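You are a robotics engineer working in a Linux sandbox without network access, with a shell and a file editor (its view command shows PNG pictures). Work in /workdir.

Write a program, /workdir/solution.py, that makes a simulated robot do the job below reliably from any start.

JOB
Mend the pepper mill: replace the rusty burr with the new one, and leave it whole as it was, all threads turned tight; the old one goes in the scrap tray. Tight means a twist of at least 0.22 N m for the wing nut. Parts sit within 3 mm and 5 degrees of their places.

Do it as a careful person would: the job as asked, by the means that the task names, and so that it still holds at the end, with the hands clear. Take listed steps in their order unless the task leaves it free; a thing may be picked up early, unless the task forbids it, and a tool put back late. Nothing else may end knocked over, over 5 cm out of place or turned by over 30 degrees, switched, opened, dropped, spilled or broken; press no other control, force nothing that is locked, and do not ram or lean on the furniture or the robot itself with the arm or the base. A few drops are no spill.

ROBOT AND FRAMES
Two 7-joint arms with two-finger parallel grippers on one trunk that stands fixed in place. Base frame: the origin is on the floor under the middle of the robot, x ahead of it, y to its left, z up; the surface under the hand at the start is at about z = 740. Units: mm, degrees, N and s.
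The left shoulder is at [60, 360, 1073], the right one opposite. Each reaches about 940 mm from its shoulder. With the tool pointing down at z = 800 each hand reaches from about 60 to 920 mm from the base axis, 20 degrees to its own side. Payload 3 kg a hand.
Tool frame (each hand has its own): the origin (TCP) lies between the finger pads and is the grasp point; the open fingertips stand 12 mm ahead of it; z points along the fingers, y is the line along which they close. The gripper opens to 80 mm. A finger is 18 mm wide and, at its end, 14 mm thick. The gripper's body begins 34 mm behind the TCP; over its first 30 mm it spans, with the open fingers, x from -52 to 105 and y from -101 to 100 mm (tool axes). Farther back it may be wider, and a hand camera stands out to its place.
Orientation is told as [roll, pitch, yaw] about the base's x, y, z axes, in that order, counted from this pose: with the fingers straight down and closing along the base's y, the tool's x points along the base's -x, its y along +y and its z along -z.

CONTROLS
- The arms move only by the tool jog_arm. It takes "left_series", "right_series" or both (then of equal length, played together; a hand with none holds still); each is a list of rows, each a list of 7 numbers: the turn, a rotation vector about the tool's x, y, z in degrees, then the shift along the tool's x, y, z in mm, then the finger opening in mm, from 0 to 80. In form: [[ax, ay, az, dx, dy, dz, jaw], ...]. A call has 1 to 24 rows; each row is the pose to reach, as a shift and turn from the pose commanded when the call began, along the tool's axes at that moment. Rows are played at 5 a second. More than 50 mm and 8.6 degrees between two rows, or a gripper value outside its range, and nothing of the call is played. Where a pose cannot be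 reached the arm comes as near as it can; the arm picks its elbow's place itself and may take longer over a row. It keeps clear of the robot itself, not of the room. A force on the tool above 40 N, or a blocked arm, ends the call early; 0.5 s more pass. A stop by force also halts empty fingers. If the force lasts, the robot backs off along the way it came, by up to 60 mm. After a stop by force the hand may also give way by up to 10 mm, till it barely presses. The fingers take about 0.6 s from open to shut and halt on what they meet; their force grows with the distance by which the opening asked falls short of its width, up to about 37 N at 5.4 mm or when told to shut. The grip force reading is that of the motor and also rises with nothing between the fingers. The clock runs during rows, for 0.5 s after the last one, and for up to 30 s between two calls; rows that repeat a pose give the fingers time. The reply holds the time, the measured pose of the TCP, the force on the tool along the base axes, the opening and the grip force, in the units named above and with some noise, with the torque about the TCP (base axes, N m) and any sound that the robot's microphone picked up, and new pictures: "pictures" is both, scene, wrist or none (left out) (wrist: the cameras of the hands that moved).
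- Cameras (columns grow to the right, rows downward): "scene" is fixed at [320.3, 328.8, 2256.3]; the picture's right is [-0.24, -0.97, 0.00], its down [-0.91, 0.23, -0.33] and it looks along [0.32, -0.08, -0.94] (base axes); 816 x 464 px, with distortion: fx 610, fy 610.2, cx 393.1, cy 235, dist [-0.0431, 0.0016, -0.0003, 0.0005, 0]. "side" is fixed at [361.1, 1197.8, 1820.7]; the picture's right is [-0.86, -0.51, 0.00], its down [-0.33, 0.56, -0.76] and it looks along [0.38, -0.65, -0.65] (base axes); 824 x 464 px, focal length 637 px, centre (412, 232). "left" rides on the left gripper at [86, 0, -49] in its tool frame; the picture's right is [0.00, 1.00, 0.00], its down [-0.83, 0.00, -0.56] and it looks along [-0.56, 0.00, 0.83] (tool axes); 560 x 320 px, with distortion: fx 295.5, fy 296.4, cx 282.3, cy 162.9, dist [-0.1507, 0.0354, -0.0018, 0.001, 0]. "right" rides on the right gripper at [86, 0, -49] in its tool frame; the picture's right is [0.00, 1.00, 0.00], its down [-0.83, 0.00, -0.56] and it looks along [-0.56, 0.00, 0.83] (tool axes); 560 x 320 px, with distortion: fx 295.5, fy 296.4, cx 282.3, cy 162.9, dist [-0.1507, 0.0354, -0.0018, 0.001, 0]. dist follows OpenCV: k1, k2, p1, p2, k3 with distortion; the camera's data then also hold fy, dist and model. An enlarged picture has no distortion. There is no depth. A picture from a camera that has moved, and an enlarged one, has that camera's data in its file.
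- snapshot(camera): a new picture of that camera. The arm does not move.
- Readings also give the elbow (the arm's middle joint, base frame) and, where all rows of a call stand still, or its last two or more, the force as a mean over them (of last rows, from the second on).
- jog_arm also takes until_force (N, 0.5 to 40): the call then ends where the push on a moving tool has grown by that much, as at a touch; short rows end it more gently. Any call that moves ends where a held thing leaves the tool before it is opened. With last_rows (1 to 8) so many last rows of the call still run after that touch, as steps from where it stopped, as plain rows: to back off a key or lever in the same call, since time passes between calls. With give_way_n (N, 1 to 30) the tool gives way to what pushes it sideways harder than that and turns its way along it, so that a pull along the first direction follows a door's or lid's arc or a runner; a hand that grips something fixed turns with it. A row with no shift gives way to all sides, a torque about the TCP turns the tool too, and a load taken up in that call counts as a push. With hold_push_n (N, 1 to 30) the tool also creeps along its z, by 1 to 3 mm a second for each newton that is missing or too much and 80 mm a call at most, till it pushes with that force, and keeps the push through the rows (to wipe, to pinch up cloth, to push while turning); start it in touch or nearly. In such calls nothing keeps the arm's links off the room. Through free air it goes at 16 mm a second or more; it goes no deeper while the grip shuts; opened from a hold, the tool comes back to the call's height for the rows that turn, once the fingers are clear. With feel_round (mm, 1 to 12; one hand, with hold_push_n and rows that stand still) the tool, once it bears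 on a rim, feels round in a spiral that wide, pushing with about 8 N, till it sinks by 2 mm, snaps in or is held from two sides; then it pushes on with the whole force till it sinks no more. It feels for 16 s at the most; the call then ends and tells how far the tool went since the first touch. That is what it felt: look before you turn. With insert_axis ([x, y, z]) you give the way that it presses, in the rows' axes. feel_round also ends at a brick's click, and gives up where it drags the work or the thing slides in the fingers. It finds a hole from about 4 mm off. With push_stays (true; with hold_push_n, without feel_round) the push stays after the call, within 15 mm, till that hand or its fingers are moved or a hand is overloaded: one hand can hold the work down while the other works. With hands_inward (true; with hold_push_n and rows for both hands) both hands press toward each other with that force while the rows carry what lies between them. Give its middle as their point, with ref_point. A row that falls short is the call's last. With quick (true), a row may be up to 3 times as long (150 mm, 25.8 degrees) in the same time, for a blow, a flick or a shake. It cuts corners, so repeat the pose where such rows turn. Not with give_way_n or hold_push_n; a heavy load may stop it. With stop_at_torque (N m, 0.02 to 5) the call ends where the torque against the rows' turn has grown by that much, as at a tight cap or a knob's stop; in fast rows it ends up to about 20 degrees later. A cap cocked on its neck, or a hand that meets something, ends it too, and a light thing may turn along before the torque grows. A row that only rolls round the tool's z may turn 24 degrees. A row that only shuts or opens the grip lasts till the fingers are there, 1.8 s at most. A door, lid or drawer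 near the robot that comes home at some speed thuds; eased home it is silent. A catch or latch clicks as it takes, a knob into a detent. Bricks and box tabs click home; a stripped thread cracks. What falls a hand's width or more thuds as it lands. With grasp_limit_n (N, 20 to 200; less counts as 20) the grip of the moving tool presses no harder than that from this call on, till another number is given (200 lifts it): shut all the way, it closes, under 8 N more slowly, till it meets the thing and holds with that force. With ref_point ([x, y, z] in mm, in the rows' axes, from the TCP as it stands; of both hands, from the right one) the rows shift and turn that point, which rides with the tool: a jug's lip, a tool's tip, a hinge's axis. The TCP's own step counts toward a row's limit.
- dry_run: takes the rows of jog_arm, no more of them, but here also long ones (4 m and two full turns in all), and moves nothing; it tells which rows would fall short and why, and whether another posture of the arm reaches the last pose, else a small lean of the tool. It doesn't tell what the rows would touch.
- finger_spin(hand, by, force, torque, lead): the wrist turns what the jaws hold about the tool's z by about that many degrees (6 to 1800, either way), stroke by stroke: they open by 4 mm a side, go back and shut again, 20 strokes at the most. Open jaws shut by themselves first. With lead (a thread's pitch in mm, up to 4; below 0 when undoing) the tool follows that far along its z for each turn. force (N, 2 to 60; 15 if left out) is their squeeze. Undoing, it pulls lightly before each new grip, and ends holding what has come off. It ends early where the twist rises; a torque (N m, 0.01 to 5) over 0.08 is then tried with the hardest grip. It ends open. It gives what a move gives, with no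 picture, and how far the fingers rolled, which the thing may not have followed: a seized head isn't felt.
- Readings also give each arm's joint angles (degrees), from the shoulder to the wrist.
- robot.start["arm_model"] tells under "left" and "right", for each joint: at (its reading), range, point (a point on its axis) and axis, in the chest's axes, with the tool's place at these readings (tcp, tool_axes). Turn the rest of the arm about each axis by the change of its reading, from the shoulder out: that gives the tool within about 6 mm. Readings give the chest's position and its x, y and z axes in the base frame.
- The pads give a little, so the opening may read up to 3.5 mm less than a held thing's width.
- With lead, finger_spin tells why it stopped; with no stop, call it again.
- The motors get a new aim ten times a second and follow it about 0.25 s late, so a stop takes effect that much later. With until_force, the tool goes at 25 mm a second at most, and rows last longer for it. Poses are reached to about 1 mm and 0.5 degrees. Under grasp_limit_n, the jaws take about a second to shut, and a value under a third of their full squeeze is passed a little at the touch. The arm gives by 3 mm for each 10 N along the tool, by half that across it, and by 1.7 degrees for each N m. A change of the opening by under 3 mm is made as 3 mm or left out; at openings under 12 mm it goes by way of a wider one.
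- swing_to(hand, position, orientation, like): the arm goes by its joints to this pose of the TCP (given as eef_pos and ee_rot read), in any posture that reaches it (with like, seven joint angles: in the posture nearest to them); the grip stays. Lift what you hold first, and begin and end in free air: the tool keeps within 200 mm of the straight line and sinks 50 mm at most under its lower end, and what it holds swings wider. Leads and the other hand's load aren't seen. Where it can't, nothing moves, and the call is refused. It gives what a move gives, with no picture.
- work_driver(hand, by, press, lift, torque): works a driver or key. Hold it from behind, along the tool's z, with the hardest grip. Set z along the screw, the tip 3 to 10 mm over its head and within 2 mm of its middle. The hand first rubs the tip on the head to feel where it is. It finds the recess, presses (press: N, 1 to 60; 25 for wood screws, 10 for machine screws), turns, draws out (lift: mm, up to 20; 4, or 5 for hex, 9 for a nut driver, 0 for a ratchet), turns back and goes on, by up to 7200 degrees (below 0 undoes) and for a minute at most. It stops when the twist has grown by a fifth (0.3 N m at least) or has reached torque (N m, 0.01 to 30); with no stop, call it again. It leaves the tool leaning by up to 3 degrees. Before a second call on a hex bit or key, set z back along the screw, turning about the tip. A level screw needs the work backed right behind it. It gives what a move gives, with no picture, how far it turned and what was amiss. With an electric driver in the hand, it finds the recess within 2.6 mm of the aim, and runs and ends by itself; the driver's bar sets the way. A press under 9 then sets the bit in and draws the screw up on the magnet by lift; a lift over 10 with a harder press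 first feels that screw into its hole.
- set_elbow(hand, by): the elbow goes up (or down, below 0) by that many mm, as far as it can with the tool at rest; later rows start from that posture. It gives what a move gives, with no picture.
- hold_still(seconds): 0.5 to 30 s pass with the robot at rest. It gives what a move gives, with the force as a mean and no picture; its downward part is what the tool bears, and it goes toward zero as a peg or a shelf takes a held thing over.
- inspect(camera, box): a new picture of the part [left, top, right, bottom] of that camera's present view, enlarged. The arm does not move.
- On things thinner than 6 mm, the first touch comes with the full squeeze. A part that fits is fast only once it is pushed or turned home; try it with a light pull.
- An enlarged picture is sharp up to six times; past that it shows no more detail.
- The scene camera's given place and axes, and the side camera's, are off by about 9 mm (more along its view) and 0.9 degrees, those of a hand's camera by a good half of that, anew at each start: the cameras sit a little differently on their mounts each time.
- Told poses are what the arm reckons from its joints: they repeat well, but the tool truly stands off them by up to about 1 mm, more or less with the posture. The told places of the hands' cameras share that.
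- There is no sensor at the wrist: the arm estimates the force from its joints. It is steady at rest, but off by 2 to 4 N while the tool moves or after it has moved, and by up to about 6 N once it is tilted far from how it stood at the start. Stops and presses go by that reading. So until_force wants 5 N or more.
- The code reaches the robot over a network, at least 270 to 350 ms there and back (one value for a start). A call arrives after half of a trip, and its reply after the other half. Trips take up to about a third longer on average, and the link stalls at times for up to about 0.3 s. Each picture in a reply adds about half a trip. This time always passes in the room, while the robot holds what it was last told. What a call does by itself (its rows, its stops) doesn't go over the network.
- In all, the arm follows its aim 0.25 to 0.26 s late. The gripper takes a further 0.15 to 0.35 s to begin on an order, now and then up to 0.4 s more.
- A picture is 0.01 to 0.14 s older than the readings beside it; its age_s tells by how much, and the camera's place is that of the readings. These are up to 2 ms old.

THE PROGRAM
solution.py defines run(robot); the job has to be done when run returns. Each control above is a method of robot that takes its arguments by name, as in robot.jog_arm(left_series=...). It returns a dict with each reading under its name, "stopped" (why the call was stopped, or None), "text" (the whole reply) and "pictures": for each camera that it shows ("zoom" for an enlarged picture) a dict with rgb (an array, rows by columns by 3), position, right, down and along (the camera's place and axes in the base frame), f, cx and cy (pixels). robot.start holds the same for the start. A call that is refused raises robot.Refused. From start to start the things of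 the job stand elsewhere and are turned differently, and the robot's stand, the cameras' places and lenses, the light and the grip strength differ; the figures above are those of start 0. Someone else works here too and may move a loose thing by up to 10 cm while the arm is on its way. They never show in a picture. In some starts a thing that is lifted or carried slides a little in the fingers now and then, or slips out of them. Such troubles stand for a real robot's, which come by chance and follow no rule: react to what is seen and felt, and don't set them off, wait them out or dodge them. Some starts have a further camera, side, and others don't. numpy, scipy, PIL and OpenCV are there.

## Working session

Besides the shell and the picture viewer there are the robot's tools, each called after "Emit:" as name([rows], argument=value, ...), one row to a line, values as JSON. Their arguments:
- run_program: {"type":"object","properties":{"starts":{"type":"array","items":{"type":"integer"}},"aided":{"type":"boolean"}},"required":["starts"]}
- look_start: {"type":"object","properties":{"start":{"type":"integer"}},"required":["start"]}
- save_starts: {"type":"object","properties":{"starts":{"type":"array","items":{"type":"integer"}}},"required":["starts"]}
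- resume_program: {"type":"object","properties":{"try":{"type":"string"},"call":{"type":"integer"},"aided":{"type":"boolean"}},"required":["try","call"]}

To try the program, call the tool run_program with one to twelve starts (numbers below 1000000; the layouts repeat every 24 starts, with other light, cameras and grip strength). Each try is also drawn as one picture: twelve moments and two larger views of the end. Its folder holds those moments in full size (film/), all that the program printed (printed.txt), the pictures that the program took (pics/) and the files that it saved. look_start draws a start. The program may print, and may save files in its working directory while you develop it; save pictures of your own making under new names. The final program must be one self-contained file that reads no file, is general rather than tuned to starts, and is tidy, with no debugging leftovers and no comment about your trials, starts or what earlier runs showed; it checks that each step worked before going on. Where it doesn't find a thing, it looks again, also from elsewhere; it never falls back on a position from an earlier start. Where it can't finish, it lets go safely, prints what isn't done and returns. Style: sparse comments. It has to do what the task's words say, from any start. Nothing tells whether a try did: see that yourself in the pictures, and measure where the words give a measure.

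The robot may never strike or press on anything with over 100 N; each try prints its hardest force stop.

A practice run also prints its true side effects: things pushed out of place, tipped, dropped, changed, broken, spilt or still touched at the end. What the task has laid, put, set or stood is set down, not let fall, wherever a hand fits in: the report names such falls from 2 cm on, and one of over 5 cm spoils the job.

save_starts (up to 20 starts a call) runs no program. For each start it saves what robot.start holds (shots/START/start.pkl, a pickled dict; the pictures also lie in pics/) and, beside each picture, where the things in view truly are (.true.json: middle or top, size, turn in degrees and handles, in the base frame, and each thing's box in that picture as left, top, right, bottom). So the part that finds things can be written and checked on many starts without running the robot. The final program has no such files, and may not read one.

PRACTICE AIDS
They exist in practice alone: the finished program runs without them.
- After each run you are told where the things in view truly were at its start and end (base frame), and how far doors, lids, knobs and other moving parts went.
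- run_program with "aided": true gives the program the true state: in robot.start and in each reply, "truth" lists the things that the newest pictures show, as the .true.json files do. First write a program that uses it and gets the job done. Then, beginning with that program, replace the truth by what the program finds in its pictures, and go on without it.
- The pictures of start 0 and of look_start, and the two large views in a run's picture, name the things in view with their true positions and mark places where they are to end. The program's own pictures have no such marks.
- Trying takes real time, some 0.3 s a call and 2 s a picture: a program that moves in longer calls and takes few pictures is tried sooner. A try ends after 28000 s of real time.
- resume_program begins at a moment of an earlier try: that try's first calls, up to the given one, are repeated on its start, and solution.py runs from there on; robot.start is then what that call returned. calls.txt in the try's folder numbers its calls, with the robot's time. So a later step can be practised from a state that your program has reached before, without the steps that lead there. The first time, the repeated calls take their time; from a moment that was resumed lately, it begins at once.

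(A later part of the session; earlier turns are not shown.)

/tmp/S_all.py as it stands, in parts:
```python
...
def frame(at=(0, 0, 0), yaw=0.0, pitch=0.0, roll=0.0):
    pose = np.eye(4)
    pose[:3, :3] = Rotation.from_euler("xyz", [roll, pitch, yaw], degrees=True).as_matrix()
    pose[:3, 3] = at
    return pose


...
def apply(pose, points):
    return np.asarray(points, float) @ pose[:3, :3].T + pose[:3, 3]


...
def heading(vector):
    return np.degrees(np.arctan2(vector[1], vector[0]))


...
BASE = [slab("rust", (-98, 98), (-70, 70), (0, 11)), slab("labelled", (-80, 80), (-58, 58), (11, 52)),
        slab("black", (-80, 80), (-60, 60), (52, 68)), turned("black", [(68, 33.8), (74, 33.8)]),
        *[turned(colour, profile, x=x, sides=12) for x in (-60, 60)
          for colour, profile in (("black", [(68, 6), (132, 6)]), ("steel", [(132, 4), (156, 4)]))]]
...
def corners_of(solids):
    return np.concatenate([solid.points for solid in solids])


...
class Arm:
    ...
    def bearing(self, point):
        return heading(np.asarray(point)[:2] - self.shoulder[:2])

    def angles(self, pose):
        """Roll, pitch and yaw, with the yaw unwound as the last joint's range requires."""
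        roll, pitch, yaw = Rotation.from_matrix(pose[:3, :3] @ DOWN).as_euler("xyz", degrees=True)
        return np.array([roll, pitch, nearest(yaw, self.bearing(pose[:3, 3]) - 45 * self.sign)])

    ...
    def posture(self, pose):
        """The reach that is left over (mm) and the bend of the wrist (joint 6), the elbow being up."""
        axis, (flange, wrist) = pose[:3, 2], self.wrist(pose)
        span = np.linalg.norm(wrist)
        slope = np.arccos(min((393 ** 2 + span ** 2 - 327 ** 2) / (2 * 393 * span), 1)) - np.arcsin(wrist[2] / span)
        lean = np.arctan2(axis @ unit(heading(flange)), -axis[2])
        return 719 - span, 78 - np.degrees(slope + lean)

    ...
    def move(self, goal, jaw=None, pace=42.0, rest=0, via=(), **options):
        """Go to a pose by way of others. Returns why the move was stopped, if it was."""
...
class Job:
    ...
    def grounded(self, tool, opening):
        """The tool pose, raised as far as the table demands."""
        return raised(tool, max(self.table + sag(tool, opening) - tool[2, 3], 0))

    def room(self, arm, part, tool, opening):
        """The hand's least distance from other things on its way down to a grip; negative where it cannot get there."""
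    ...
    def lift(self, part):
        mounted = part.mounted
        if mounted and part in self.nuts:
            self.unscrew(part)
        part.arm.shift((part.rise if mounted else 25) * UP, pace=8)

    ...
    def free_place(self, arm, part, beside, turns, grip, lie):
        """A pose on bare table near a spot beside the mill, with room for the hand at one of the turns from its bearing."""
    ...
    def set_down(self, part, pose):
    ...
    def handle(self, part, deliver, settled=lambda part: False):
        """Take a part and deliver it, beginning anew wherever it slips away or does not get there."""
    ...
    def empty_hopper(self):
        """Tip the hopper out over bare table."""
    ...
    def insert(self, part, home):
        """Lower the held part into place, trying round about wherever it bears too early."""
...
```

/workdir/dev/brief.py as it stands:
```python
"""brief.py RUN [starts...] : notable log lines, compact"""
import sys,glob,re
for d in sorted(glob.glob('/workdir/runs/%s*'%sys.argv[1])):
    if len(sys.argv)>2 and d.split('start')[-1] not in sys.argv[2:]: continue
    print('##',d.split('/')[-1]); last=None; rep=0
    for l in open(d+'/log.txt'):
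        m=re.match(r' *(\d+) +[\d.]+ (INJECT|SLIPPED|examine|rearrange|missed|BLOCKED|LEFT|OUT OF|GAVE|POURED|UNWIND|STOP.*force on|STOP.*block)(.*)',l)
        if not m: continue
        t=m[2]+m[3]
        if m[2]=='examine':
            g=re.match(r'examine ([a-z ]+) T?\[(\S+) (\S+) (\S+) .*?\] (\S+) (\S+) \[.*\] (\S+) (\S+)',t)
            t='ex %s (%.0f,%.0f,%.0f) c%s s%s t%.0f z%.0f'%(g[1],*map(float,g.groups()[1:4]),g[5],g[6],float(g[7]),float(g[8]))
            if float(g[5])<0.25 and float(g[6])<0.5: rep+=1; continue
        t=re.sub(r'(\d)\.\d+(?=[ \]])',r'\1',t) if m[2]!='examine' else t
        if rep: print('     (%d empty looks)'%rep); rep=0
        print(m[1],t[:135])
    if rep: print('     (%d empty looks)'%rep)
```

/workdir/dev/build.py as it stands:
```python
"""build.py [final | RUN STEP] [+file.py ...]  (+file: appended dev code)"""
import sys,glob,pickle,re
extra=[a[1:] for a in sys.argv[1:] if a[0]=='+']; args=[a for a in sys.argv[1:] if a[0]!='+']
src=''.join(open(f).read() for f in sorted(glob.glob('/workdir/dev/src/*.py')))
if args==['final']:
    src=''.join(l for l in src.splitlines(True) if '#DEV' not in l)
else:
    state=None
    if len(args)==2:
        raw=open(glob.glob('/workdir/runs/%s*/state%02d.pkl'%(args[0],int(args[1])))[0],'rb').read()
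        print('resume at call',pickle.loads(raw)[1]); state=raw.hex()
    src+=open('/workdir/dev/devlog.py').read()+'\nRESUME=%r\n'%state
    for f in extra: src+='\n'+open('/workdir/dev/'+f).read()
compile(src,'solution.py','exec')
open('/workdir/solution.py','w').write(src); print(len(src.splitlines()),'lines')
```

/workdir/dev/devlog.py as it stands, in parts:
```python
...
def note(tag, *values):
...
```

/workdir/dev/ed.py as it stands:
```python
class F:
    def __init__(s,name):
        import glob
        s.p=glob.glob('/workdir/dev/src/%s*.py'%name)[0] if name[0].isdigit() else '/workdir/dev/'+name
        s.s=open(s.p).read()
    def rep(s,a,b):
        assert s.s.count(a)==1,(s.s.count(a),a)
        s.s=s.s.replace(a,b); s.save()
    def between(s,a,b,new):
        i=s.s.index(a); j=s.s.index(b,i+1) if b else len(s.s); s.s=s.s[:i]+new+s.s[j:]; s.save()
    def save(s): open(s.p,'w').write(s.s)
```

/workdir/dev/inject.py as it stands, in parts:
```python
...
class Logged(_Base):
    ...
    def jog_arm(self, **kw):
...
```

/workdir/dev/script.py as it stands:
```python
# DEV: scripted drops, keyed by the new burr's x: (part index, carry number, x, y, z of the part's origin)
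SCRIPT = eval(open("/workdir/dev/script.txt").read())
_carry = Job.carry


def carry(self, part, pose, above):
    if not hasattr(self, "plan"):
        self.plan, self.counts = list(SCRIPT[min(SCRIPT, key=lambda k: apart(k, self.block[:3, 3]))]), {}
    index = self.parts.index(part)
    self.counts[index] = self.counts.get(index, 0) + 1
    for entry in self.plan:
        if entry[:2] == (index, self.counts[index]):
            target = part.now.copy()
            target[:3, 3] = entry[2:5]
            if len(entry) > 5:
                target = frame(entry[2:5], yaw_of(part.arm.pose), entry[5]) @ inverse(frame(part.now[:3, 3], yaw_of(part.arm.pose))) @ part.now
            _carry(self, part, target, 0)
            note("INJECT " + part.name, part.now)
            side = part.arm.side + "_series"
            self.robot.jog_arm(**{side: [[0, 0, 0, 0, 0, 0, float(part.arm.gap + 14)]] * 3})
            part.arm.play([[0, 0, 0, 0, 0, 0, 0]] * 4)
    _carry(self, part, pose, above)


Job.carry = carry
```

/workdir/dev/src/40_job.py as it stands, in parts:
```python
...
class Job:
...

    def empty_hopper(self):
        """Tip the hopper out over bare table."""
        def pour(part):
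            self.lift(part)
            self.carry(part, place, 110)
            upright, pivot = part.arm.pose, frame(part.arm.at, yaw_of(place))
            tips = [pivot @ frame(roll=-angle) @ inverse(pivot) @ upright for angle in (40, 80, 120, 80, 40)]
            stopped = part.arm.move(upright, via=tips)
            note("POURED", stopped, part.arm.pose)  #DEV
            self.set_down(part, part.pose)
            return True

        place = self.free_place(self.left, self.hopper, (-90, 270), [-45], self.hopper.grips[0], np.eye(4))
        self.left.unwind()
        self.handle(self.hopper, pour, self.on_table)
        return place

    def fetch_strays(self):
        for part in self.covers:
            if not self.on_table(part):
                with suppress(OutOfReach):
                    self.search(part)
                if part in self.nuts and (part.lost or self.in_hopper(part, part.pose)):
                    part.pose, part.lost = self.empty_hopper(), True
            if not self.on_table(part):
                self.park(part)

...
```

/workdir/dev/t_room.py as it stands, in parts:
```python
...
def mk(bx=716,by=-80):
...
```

```bash
cd /workdir && python dev/brief.py 040 | cut -c1-140; grep -h "hold hopper\|clasp hopper" runs/040*/log.txt | cut -c1-100 | head -60
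```

```text
## 040_start0
131 INJECT wing nut [767 117 925 | 0 -0 77]
133 SLIPPED wing nut [767 117 924 | 0 -0 77]
142 ex wing nut (780,123,838) c0.61 s0.00 t48 z831
142 LEFT FOR LATER wing nut 
189 ex wing nut (771,304,765) c0.62 s0.00 t60 z755
195 GAVE UP Traceback (most recent call last):
## 040_start10
170 INJECT hopper [759 450 800 | 41 62 -63]
172 SLIPPED hopper [759 450 800 | 41 62 -63]
182 ex hopper (777,434,766) c0.93 s0.98 t70 z739
230 rearrange hopper [776 434 766 | -12 70 -145] left T[709 425 789 | 3 25 -151] 7 T[-1 -44 56 | 27 -41 -18]
259 ex hopper (620,86,741) c0.89 s1.00 t0 z741
270 SLIPPED hopper [713 104 945 | 0 -0 -93]
279 ex hopper (606,95,741) c0.88 s1.00 t0 z741
## 040_start11
226 INJECT hopper [788 170 945 | -0 0 -75]
228 SLIPPED hopper [789 169 946 | 0 -0 -75]
236 ex hopper (801,189,809) c0.88 s0.86 t1 z809
## 040_start2
209 ex rusty burr (887,-180,763) c0.74 s0.92 t97 z741
286 UNWIND T[680 359 1083 | -0 0 0] [-115  -48   91   97   49   83  -29]
289 BLOCKED wing nut the left hand cannot get to [832. 112. 938.]
## 040_start3
212 INJECT new burr [770 100 900 | 0 -0 -19]
214 SLIPPED new burr [769 100 900 | 0 -0 -19]
     (3 empty looks)
244 ex new burr (768,99,807) c0.28 s0.55 t0 z807
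## 040_start4
165 INJECT hopper T[770 500 849 | 34 -58 -148]
237 ex hopper (798,267,766) c0.92 s0.99 t70 z739
237 rearrange hopper [798 266 766 | -6 69 112] left T[810 333 788 | 5 25 102] 7 T[-1 -44 56 | 27 -41 -18]
265 ex hopper (741,406,741) c0.89 s1.00 t0 z741
## 040_start5
165 INJECT hopper [800 200 944 | 0 -0 -90]
167 SLIPPED hopper [800 200 945 | 0 -0 -90]
176 ex hopper (798,184,808) c0.90 s0.97 t1 z808
297 ex wing nut (689,333,740) c0.77 s0.98 t0 z740
## 040_start8
237 INJECT hopper T[770 500 850 | 35 -58 -134]
281 SLIPPED bridge [628 249 867 | 0 0 -91]
290 ex bridge (615,250,752) c0.73 s0.99 t91 z740
290 rearrange bridge T[614 249 753 | -89 0 86] left T[640 248 756 | 0 -32 176] 23 T[-0 -0 0 | -0 56 0]
317 ex bridge (549,249,740) c0.83 s0.96 t0 z740
 172  475.3 clasp hopper 7.40 T[755.9 121.2 865.3 | 26.8 -41.4 -108.2] T[756.3 120.9 865.2 | 27.2 -4
 175  484.3 hold hopper T[44.4 23.5 50.0 | 19.7 43.1 1.2] 0.65 [11.0 -43.9 -54.6 | 1.3 -1.5 -162.5] 
 168  429.0 clasp hopper 7.40 T[755.6 121.3 865.1 | 27.0 -41.8 -108.2] T[755.6 121.3 864.9 | 27.2 -4
 241  597.9 clasp hopper 7.00 T[709.7 425.4 790.5 | 3.1 25.1 -151.1] T[709.2 424.9 789.4 | 2.8 25.2 
 245  607.3 hold hopper T[40.5 20.5 55.3 | 21.7 38.3 1.4] 0.63 [3.6 -43.4 -56.7 | -0.8 -6.0 -164.5] 
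 267  655.5 clasp hopper 7.00 T[576.1 93.5 797.3 | 27.2 -41.9 -117.7] T[576.6 93.2 796.9 | 27.2 -41.
 287  699.5 clasp hopper 7.00 T[561.7 98.2 797.5 | 27.0 -41.8 -111.1] T[561.6 97.9 796.9 | 27.2 -41.
 290  705.9 hold hopper T[46.0 21.2 51.0 | 21.9 44.2 2.7] 0.84 [10.7 -42.2 -57.3 | -0.0 0.0 -163.2] 
 162  432.3 clasp hopper 7.40 T[754.7 121.3 865.3 | 26.8 -42.2 -108.5] T[755.1 121.2 865.3 | 27.2 -4
 165  441.5 hold hopper T[46.9 22.8 48.9 | 19.7 45.0 0.6] 0.65 [13.1 -42.7 -55.7 | 0.8 0.0 -161.5] [
 224  577.2 clasp hopper 7.40 T[736.5 295.1 796.8 | 26.7 -41.7 -93.9] T[736.2 294.8 797.3 | 27.2 -41
 244  623.2 clasp hopper 6.80 T[758.4 188.2 865.5 | 26.0 -41.6 -105.2] T[758.0 187.3 865.3 | 26.1 -4
 247  628.6 hold hopper T[46.4 21.7 51.3 | 23.0 44.8 4.3] 0.86 [10.8 -42.7 -57.6 | -0.1 0.8 -164.1] 
 168  430.2 clasp hopper 7.40 T[755.6 121.1 864.9 | 27.6 -42.0 -109.8] T[755.7 120.3 865.2 | 27.2 -4
 171  439.3 hold hopper T[45.8 21.9 49.6 | 21.4 44.7 1.8] 0.67 [11.3 -42.0 -56.1 | -0.4 0.1 -162.6] 
 240  593.7 clasp hopper 7.00 T[737.1 294.1 797.1 | 27.1 -41.5 -94.2] T[737.4 294.2 797.2 | 27.2 -41
 243  599.8 hold hopper T[44.8 21.9 51.0 | 22.5 43.9 3.9] 0.89 [10.2 -43.1 -55.9 | 0.5 -0.0 -163.9] 
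 165  423.8 clasp hopper 7.20 T[756.0 122.2 865.6 | 26.5 -41.6 -108.1] T[756.3 122.4 865.9 | 27.2 -4
 168  432.9 hold hopper T[46.6 24.0 49.2 | 18.4 44.4 0.1] 0.60 [13.3 -43.9 -55.4 | 1.8 -0.3 -161.4] 
 275  678.0 clasp hopper 7.20 T[737.8 295.0 797.3 | 27.0 -42.1 -93.8] T[738.0 295.0 797.9 | 27.2 -41
 278  684.3 hold hopper T[46.4 23.3 49.3 | 20.3 44.8 1.9] 0.86 [12.8 -43.1 -55.7 | 1.0 0.6 -162.5] [
 162  429.1 clasp hopper 7.50 T[755.6 121.1 865.2 | 27.0 -41.6 -108.4] T[755.7 120.9 865.0 | 27.2 -4
 170  454.4 hold hopper T[52.2 25.6 45.7 | 20.3 51.5 5.7] 0.14 [20.1 -43.8 -56.1 | 4.2 7.5 -161.9] [
 247  628.5 clasp hopper 6.70 T[810.1 333.0 789.1 | 5.7 24.2 102.7] T[810.4 333.5 788.5 | 5.4 24.6 1
 251  638.6 hold hopper T[46.0 22.5 50.8 | 21.2 43.9 2.3] 0.61 [11.0 -43.4 -56.5 | 0.5 -0.9 -162.9] 
 273  686.8 clasp hopper 7.50 T[700.3 389.1 796.7 | 26.7 -41.6 -86.3] T[700.0 389.4 797.0 | 27.2 -41
 276  694.9 hold hopper T[46.3 23.3 49.6 | 20.3 43.0 1.7] 0.87 [12.8 -43.6 -55.5 | 1.3 -1.2 -162.8] 
 163  429.6 clasp hopper 7.30 T[756.3 121.1 864.1 | 27.6 -41.9 -109.1] T[756.1 119.9 864.3 | 27.2 -4
 184  479.0 clasp hopper 7.00 T[754.8 182.0 865.2 | 27.2 -42.5 -105.0] T[754.8 182.5 865.2 | 27.1 -4
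 191  498.4 hold hopper T[45.8 21.7 51.4 | 18.4 42.1 -2.5] 0.70 [10.5 -42.8 -57.2 | -0.2 -3.2 -160.4
 253  638.5 clasp hopper 7.30 T[596.0 89.0 796.8 | 27.5 -42.0 -115.2] T[595.9 88.7 796.3 | 27.2 -41.
 256  645.7 hold hopper T[45.1 20.6 50.7 | 24.6 44.7 5.3] 0.85 [10.3 -41.7 -56.4 | -0.7 1.1 -164.4] 
 166  443.1 clasp hopper 7.50 T[755.9 121.7 865.6 | 27.0 -41.9 -108.7] T[755.9 121.7 865.5 | 27.2 -4
 169  452.3 hold hopper T[46.1 22.7 49.8 | 20.0 44.3 0.5] 0.63 [11.8 -43.2 -55.9 | 0.5 -0.8 -161.5] 
 234  597.9 clasp hopper 7.10 T[736.9 294.3 797.4 | 27.3 -42.1 -94.9] T[736.9 293.8 797.5 | 27.2 -41
 241  618.4 hold hopper T[-37.5 28.2 54.4 | 15.1 -35.0 -1.3] 0.55 [-51.2 -50.4 -1.2 | 50.0 -68.3 136
 243  624.1 hold hopper T[-44.5 32.9 47.0 | 12.9 -45.1 -4.4] 1.00 [-17.5 -45.3 -54.0 | 4.1 -10.6 170
 245  627.3 hold hopper T[-45.1 33.8 47.9 | 12.1 -45.1 -4.5] 0.99 [-4.7 -44.4 -59.0 | 1.0 0.2 173.3]
 250  640.3 hold hopper T[-44.9 34.2 48.2 | 11.8 -44.9 -4.7] 0.97 [-3.8 -43.8 -59.9 | 0.3 0.0 174.5]
```

```bash
cd /workdir
cat > /tmp/e4.py <<'EOF'
import sys; sys.path.insert(0,'/workdir/dev')
from ed import F
f=F('40')
f.between('    def empty_hopper(self):','    def fetch_strays','''    def empty_hopper(self):
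        """Tip the hopper out low over bare table. Returns its tipped pose."""
        def pour(part):
            self.lift(part)
            tool = place @ grip
            tips = [frame((*tool[:2, 3], self.table + 90), heading(place[:3, 1]) - 90, angle) @ frame(-grip[:3, 3]) @ grip
                    for angle in (0, 40, 80, 125)]
            self.carry(part, tips[0] @ part.hold, 0)
            stopped = part.arm.move(tips[-1], via=tips[1:-1], rest=3)
            note("POURED", stopped, part.arm.pose)  #DEV
            part.arm.move(tips[0], via=tips[-2:0:-1])
            self.set_down(part, part.pose)
            return True

        grip = self.hopper.grips[0]
        place = self.free_place(self.left, self.hopper, (-60, 320), (-100, -80, -120), grip, frame(pitch=125))
        self.handle(self.hopper, pour, self.on_table)
        return place

''')
g=F('script.py')
g.rep('''            self.robot.jog_arm(**{side: [[0, 0, 0, 0, 0, 0, float(part.arm.gap + 14)]] * 3})
''','''            jaw = float(part.arm.gap + (14 if len(entry) < 6 else 40))
            self.robot.jog_arm(**{side: [[0, 0, 0, 0, 0, 0, jaw]] * 3 + [[0, 0, 0, 0, 0, -40 * (len(entry) > 5), jaw]] * 3})
''')
EOF
python /tmp/e4.py; cat > dev/script.txt <<'EOF'
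{(716,-80): [(2,1,768,118,925)],
 (637,-27): [(2,2,768,118,925)],
 (681,-22): [(6,1,790,140,900),(1,2,770,125,925)],
 (662,-29): [(4,1,770,500,860,-125)],
 (751,-54): [(4,1,790,230,945),(4,3,760,260,945)],
 (643,-37): [(4,1,760,450,800,-70)],
 (788,-58): [(4,2,770,500,860,-120)],
 (788,-50): [],
 (666,15): [(2,1,722,118,900)],
 (700,-9): [(4,1,770,500,900,-125)]}
EOF
python dev/build.py +script.py; cat > /tmp/t3.py <<'EOF'
import sys; sys.path.insert(0,'/workdir/dev')
from t_room import *
job=mk(); arm=job.left; h=job.hopper; grip=h.grips[0]
for p,xy in zip(job.parts[:5],[(700,570),(640,470),(640,390),(630,250),(780,305)]): p.pose=S.frame((*xy,740),-90)
lie=S.frame(pitch=125); corners=S.corners_of(h.solids)
for spot in [(740,440),(760,440),(740,400),(760,480),(700,320),(760,360)]:
  for turn in (-100,-80,-120):
    spot3=np.array([*spot,740.]); pose=S.frame(yaw=arm.bearing(spot3)+turn-arm.angles(lie@grip)[2])@lie
    low,high=S.apply(pose,corners).min(0),S.apply(pose,corners).max(0)
    pose=S.frame(spot3-np.append((low+high)[:2]/2,low[2]))@pose; tool=job.grounded(pose@grip,24)
    tips=[S.frame((*tool[:2,3],830),S.heading(pose[:3,1])-90,a)@S.frame(-grip[:3,3])@grip for a in (0,40,80,125)]
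    print(spot,turn,round(job.room(arm,h,tool,24),1),tool[2,3].round(),[(arm.angles(t).round().tolist(),round(job.room(arm,h,t,24)),np.round(arm.posture(t)).tolist()) for t in tips[::3]])
EOF
python /tmp/t3.py
```

```text
1745 linesTraceback (most recent call last):
  File "/tmp/t3.py", line 12, in <module>
    print(spot,turn,round(job.room(arm,h,tool,24),1),tool[2,3].round(),[(arm.angles(t).round().tolist(),round(job.room(arm,h,t,24)),np.round(arm.posture(t)).tolist()) for t in tips[::3]])
                                                                                                        ~~~~~^^^^^^^^^^^^^^^^^^^^^^
OverflowError: cannot convert float infinity to integer
```

```bash
cd /workdir && wc -l dev/src/* && cat /tmp/t3.py && cat dev/script.txt
```

```text
   85 dev/src/00_head.py
  130 dev/src/10_shapes.py
  342 dev/src/20_vision.py
  201 dev/src/30_arm.py
  879 dev/src/40_job.py
 1637 total
import sys; sys.path.insert(0,'/workdir/dev')
from t_room import *
job=mk(); arm=job.left; h=job.hopper; grip=h.grips[0]
for p,xy in zip(job.parts[:5],[(700,570),(640,470),(640,390),(630,250),(780,305)]): p.pose=S.frame((*xy,740),-90)
lie=S.frame(pitch=125); corners=S.corners_of(h.solids)
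for spot in [(740,440),(760,440),(740,400),(760,480),(700,320),(760,360)]:
  for turn in (-100,-80,-120):
    spot3=np.array([*spot,740.]); pose=S.frame(yaw=arm.bearing(spot3)+turn-arm.angles(lie@grip)[2])@lie
    low,high=S.apply(pose,corners).min(0),S.apply(pose,corners).max(0)
    pose=S.frame(spot3-np.append((low+high)[:2]/2,low[2]))@pose; tool=job.grounded(pose@grip,24)
    tips=[S.frame((*tool[:2,3],830),S.heading(pose[:3,1])-90,a)@S.frame(-grip[:3,3])@grip for a in (0,40,80,125)]
    print(spot,turn,round(job.room(arm,h,tool,24),1),tool[2,3].round(),[(arm.angles(t).round().tolist(),round(job.room(arm,h,t,24)),np.round(arm.posture(t)).tolist()) for t in tips[::3]])
{(716,-80): [(2,1,768,118,925)],
 (637,-27): [(2,2,768,118,925)],
 (681,-22): [(6,1,790,140,900),(1,2,770,125,925)],
 (662,-29): [(4,1,770,500,860,-125)],
 (751,-54): [(4,1,790,230,945),(4,3,760,260,945)],
 (643,-37): [(4,1,760,450,800,-70)],
 (788,-58): [(4,2,770,500,860,-120)],
 (788,-50): [],
 (666,15): [(2,1,722,118,900)],
 (700,-9): [(4,1,770,500,900,-125)]}
```

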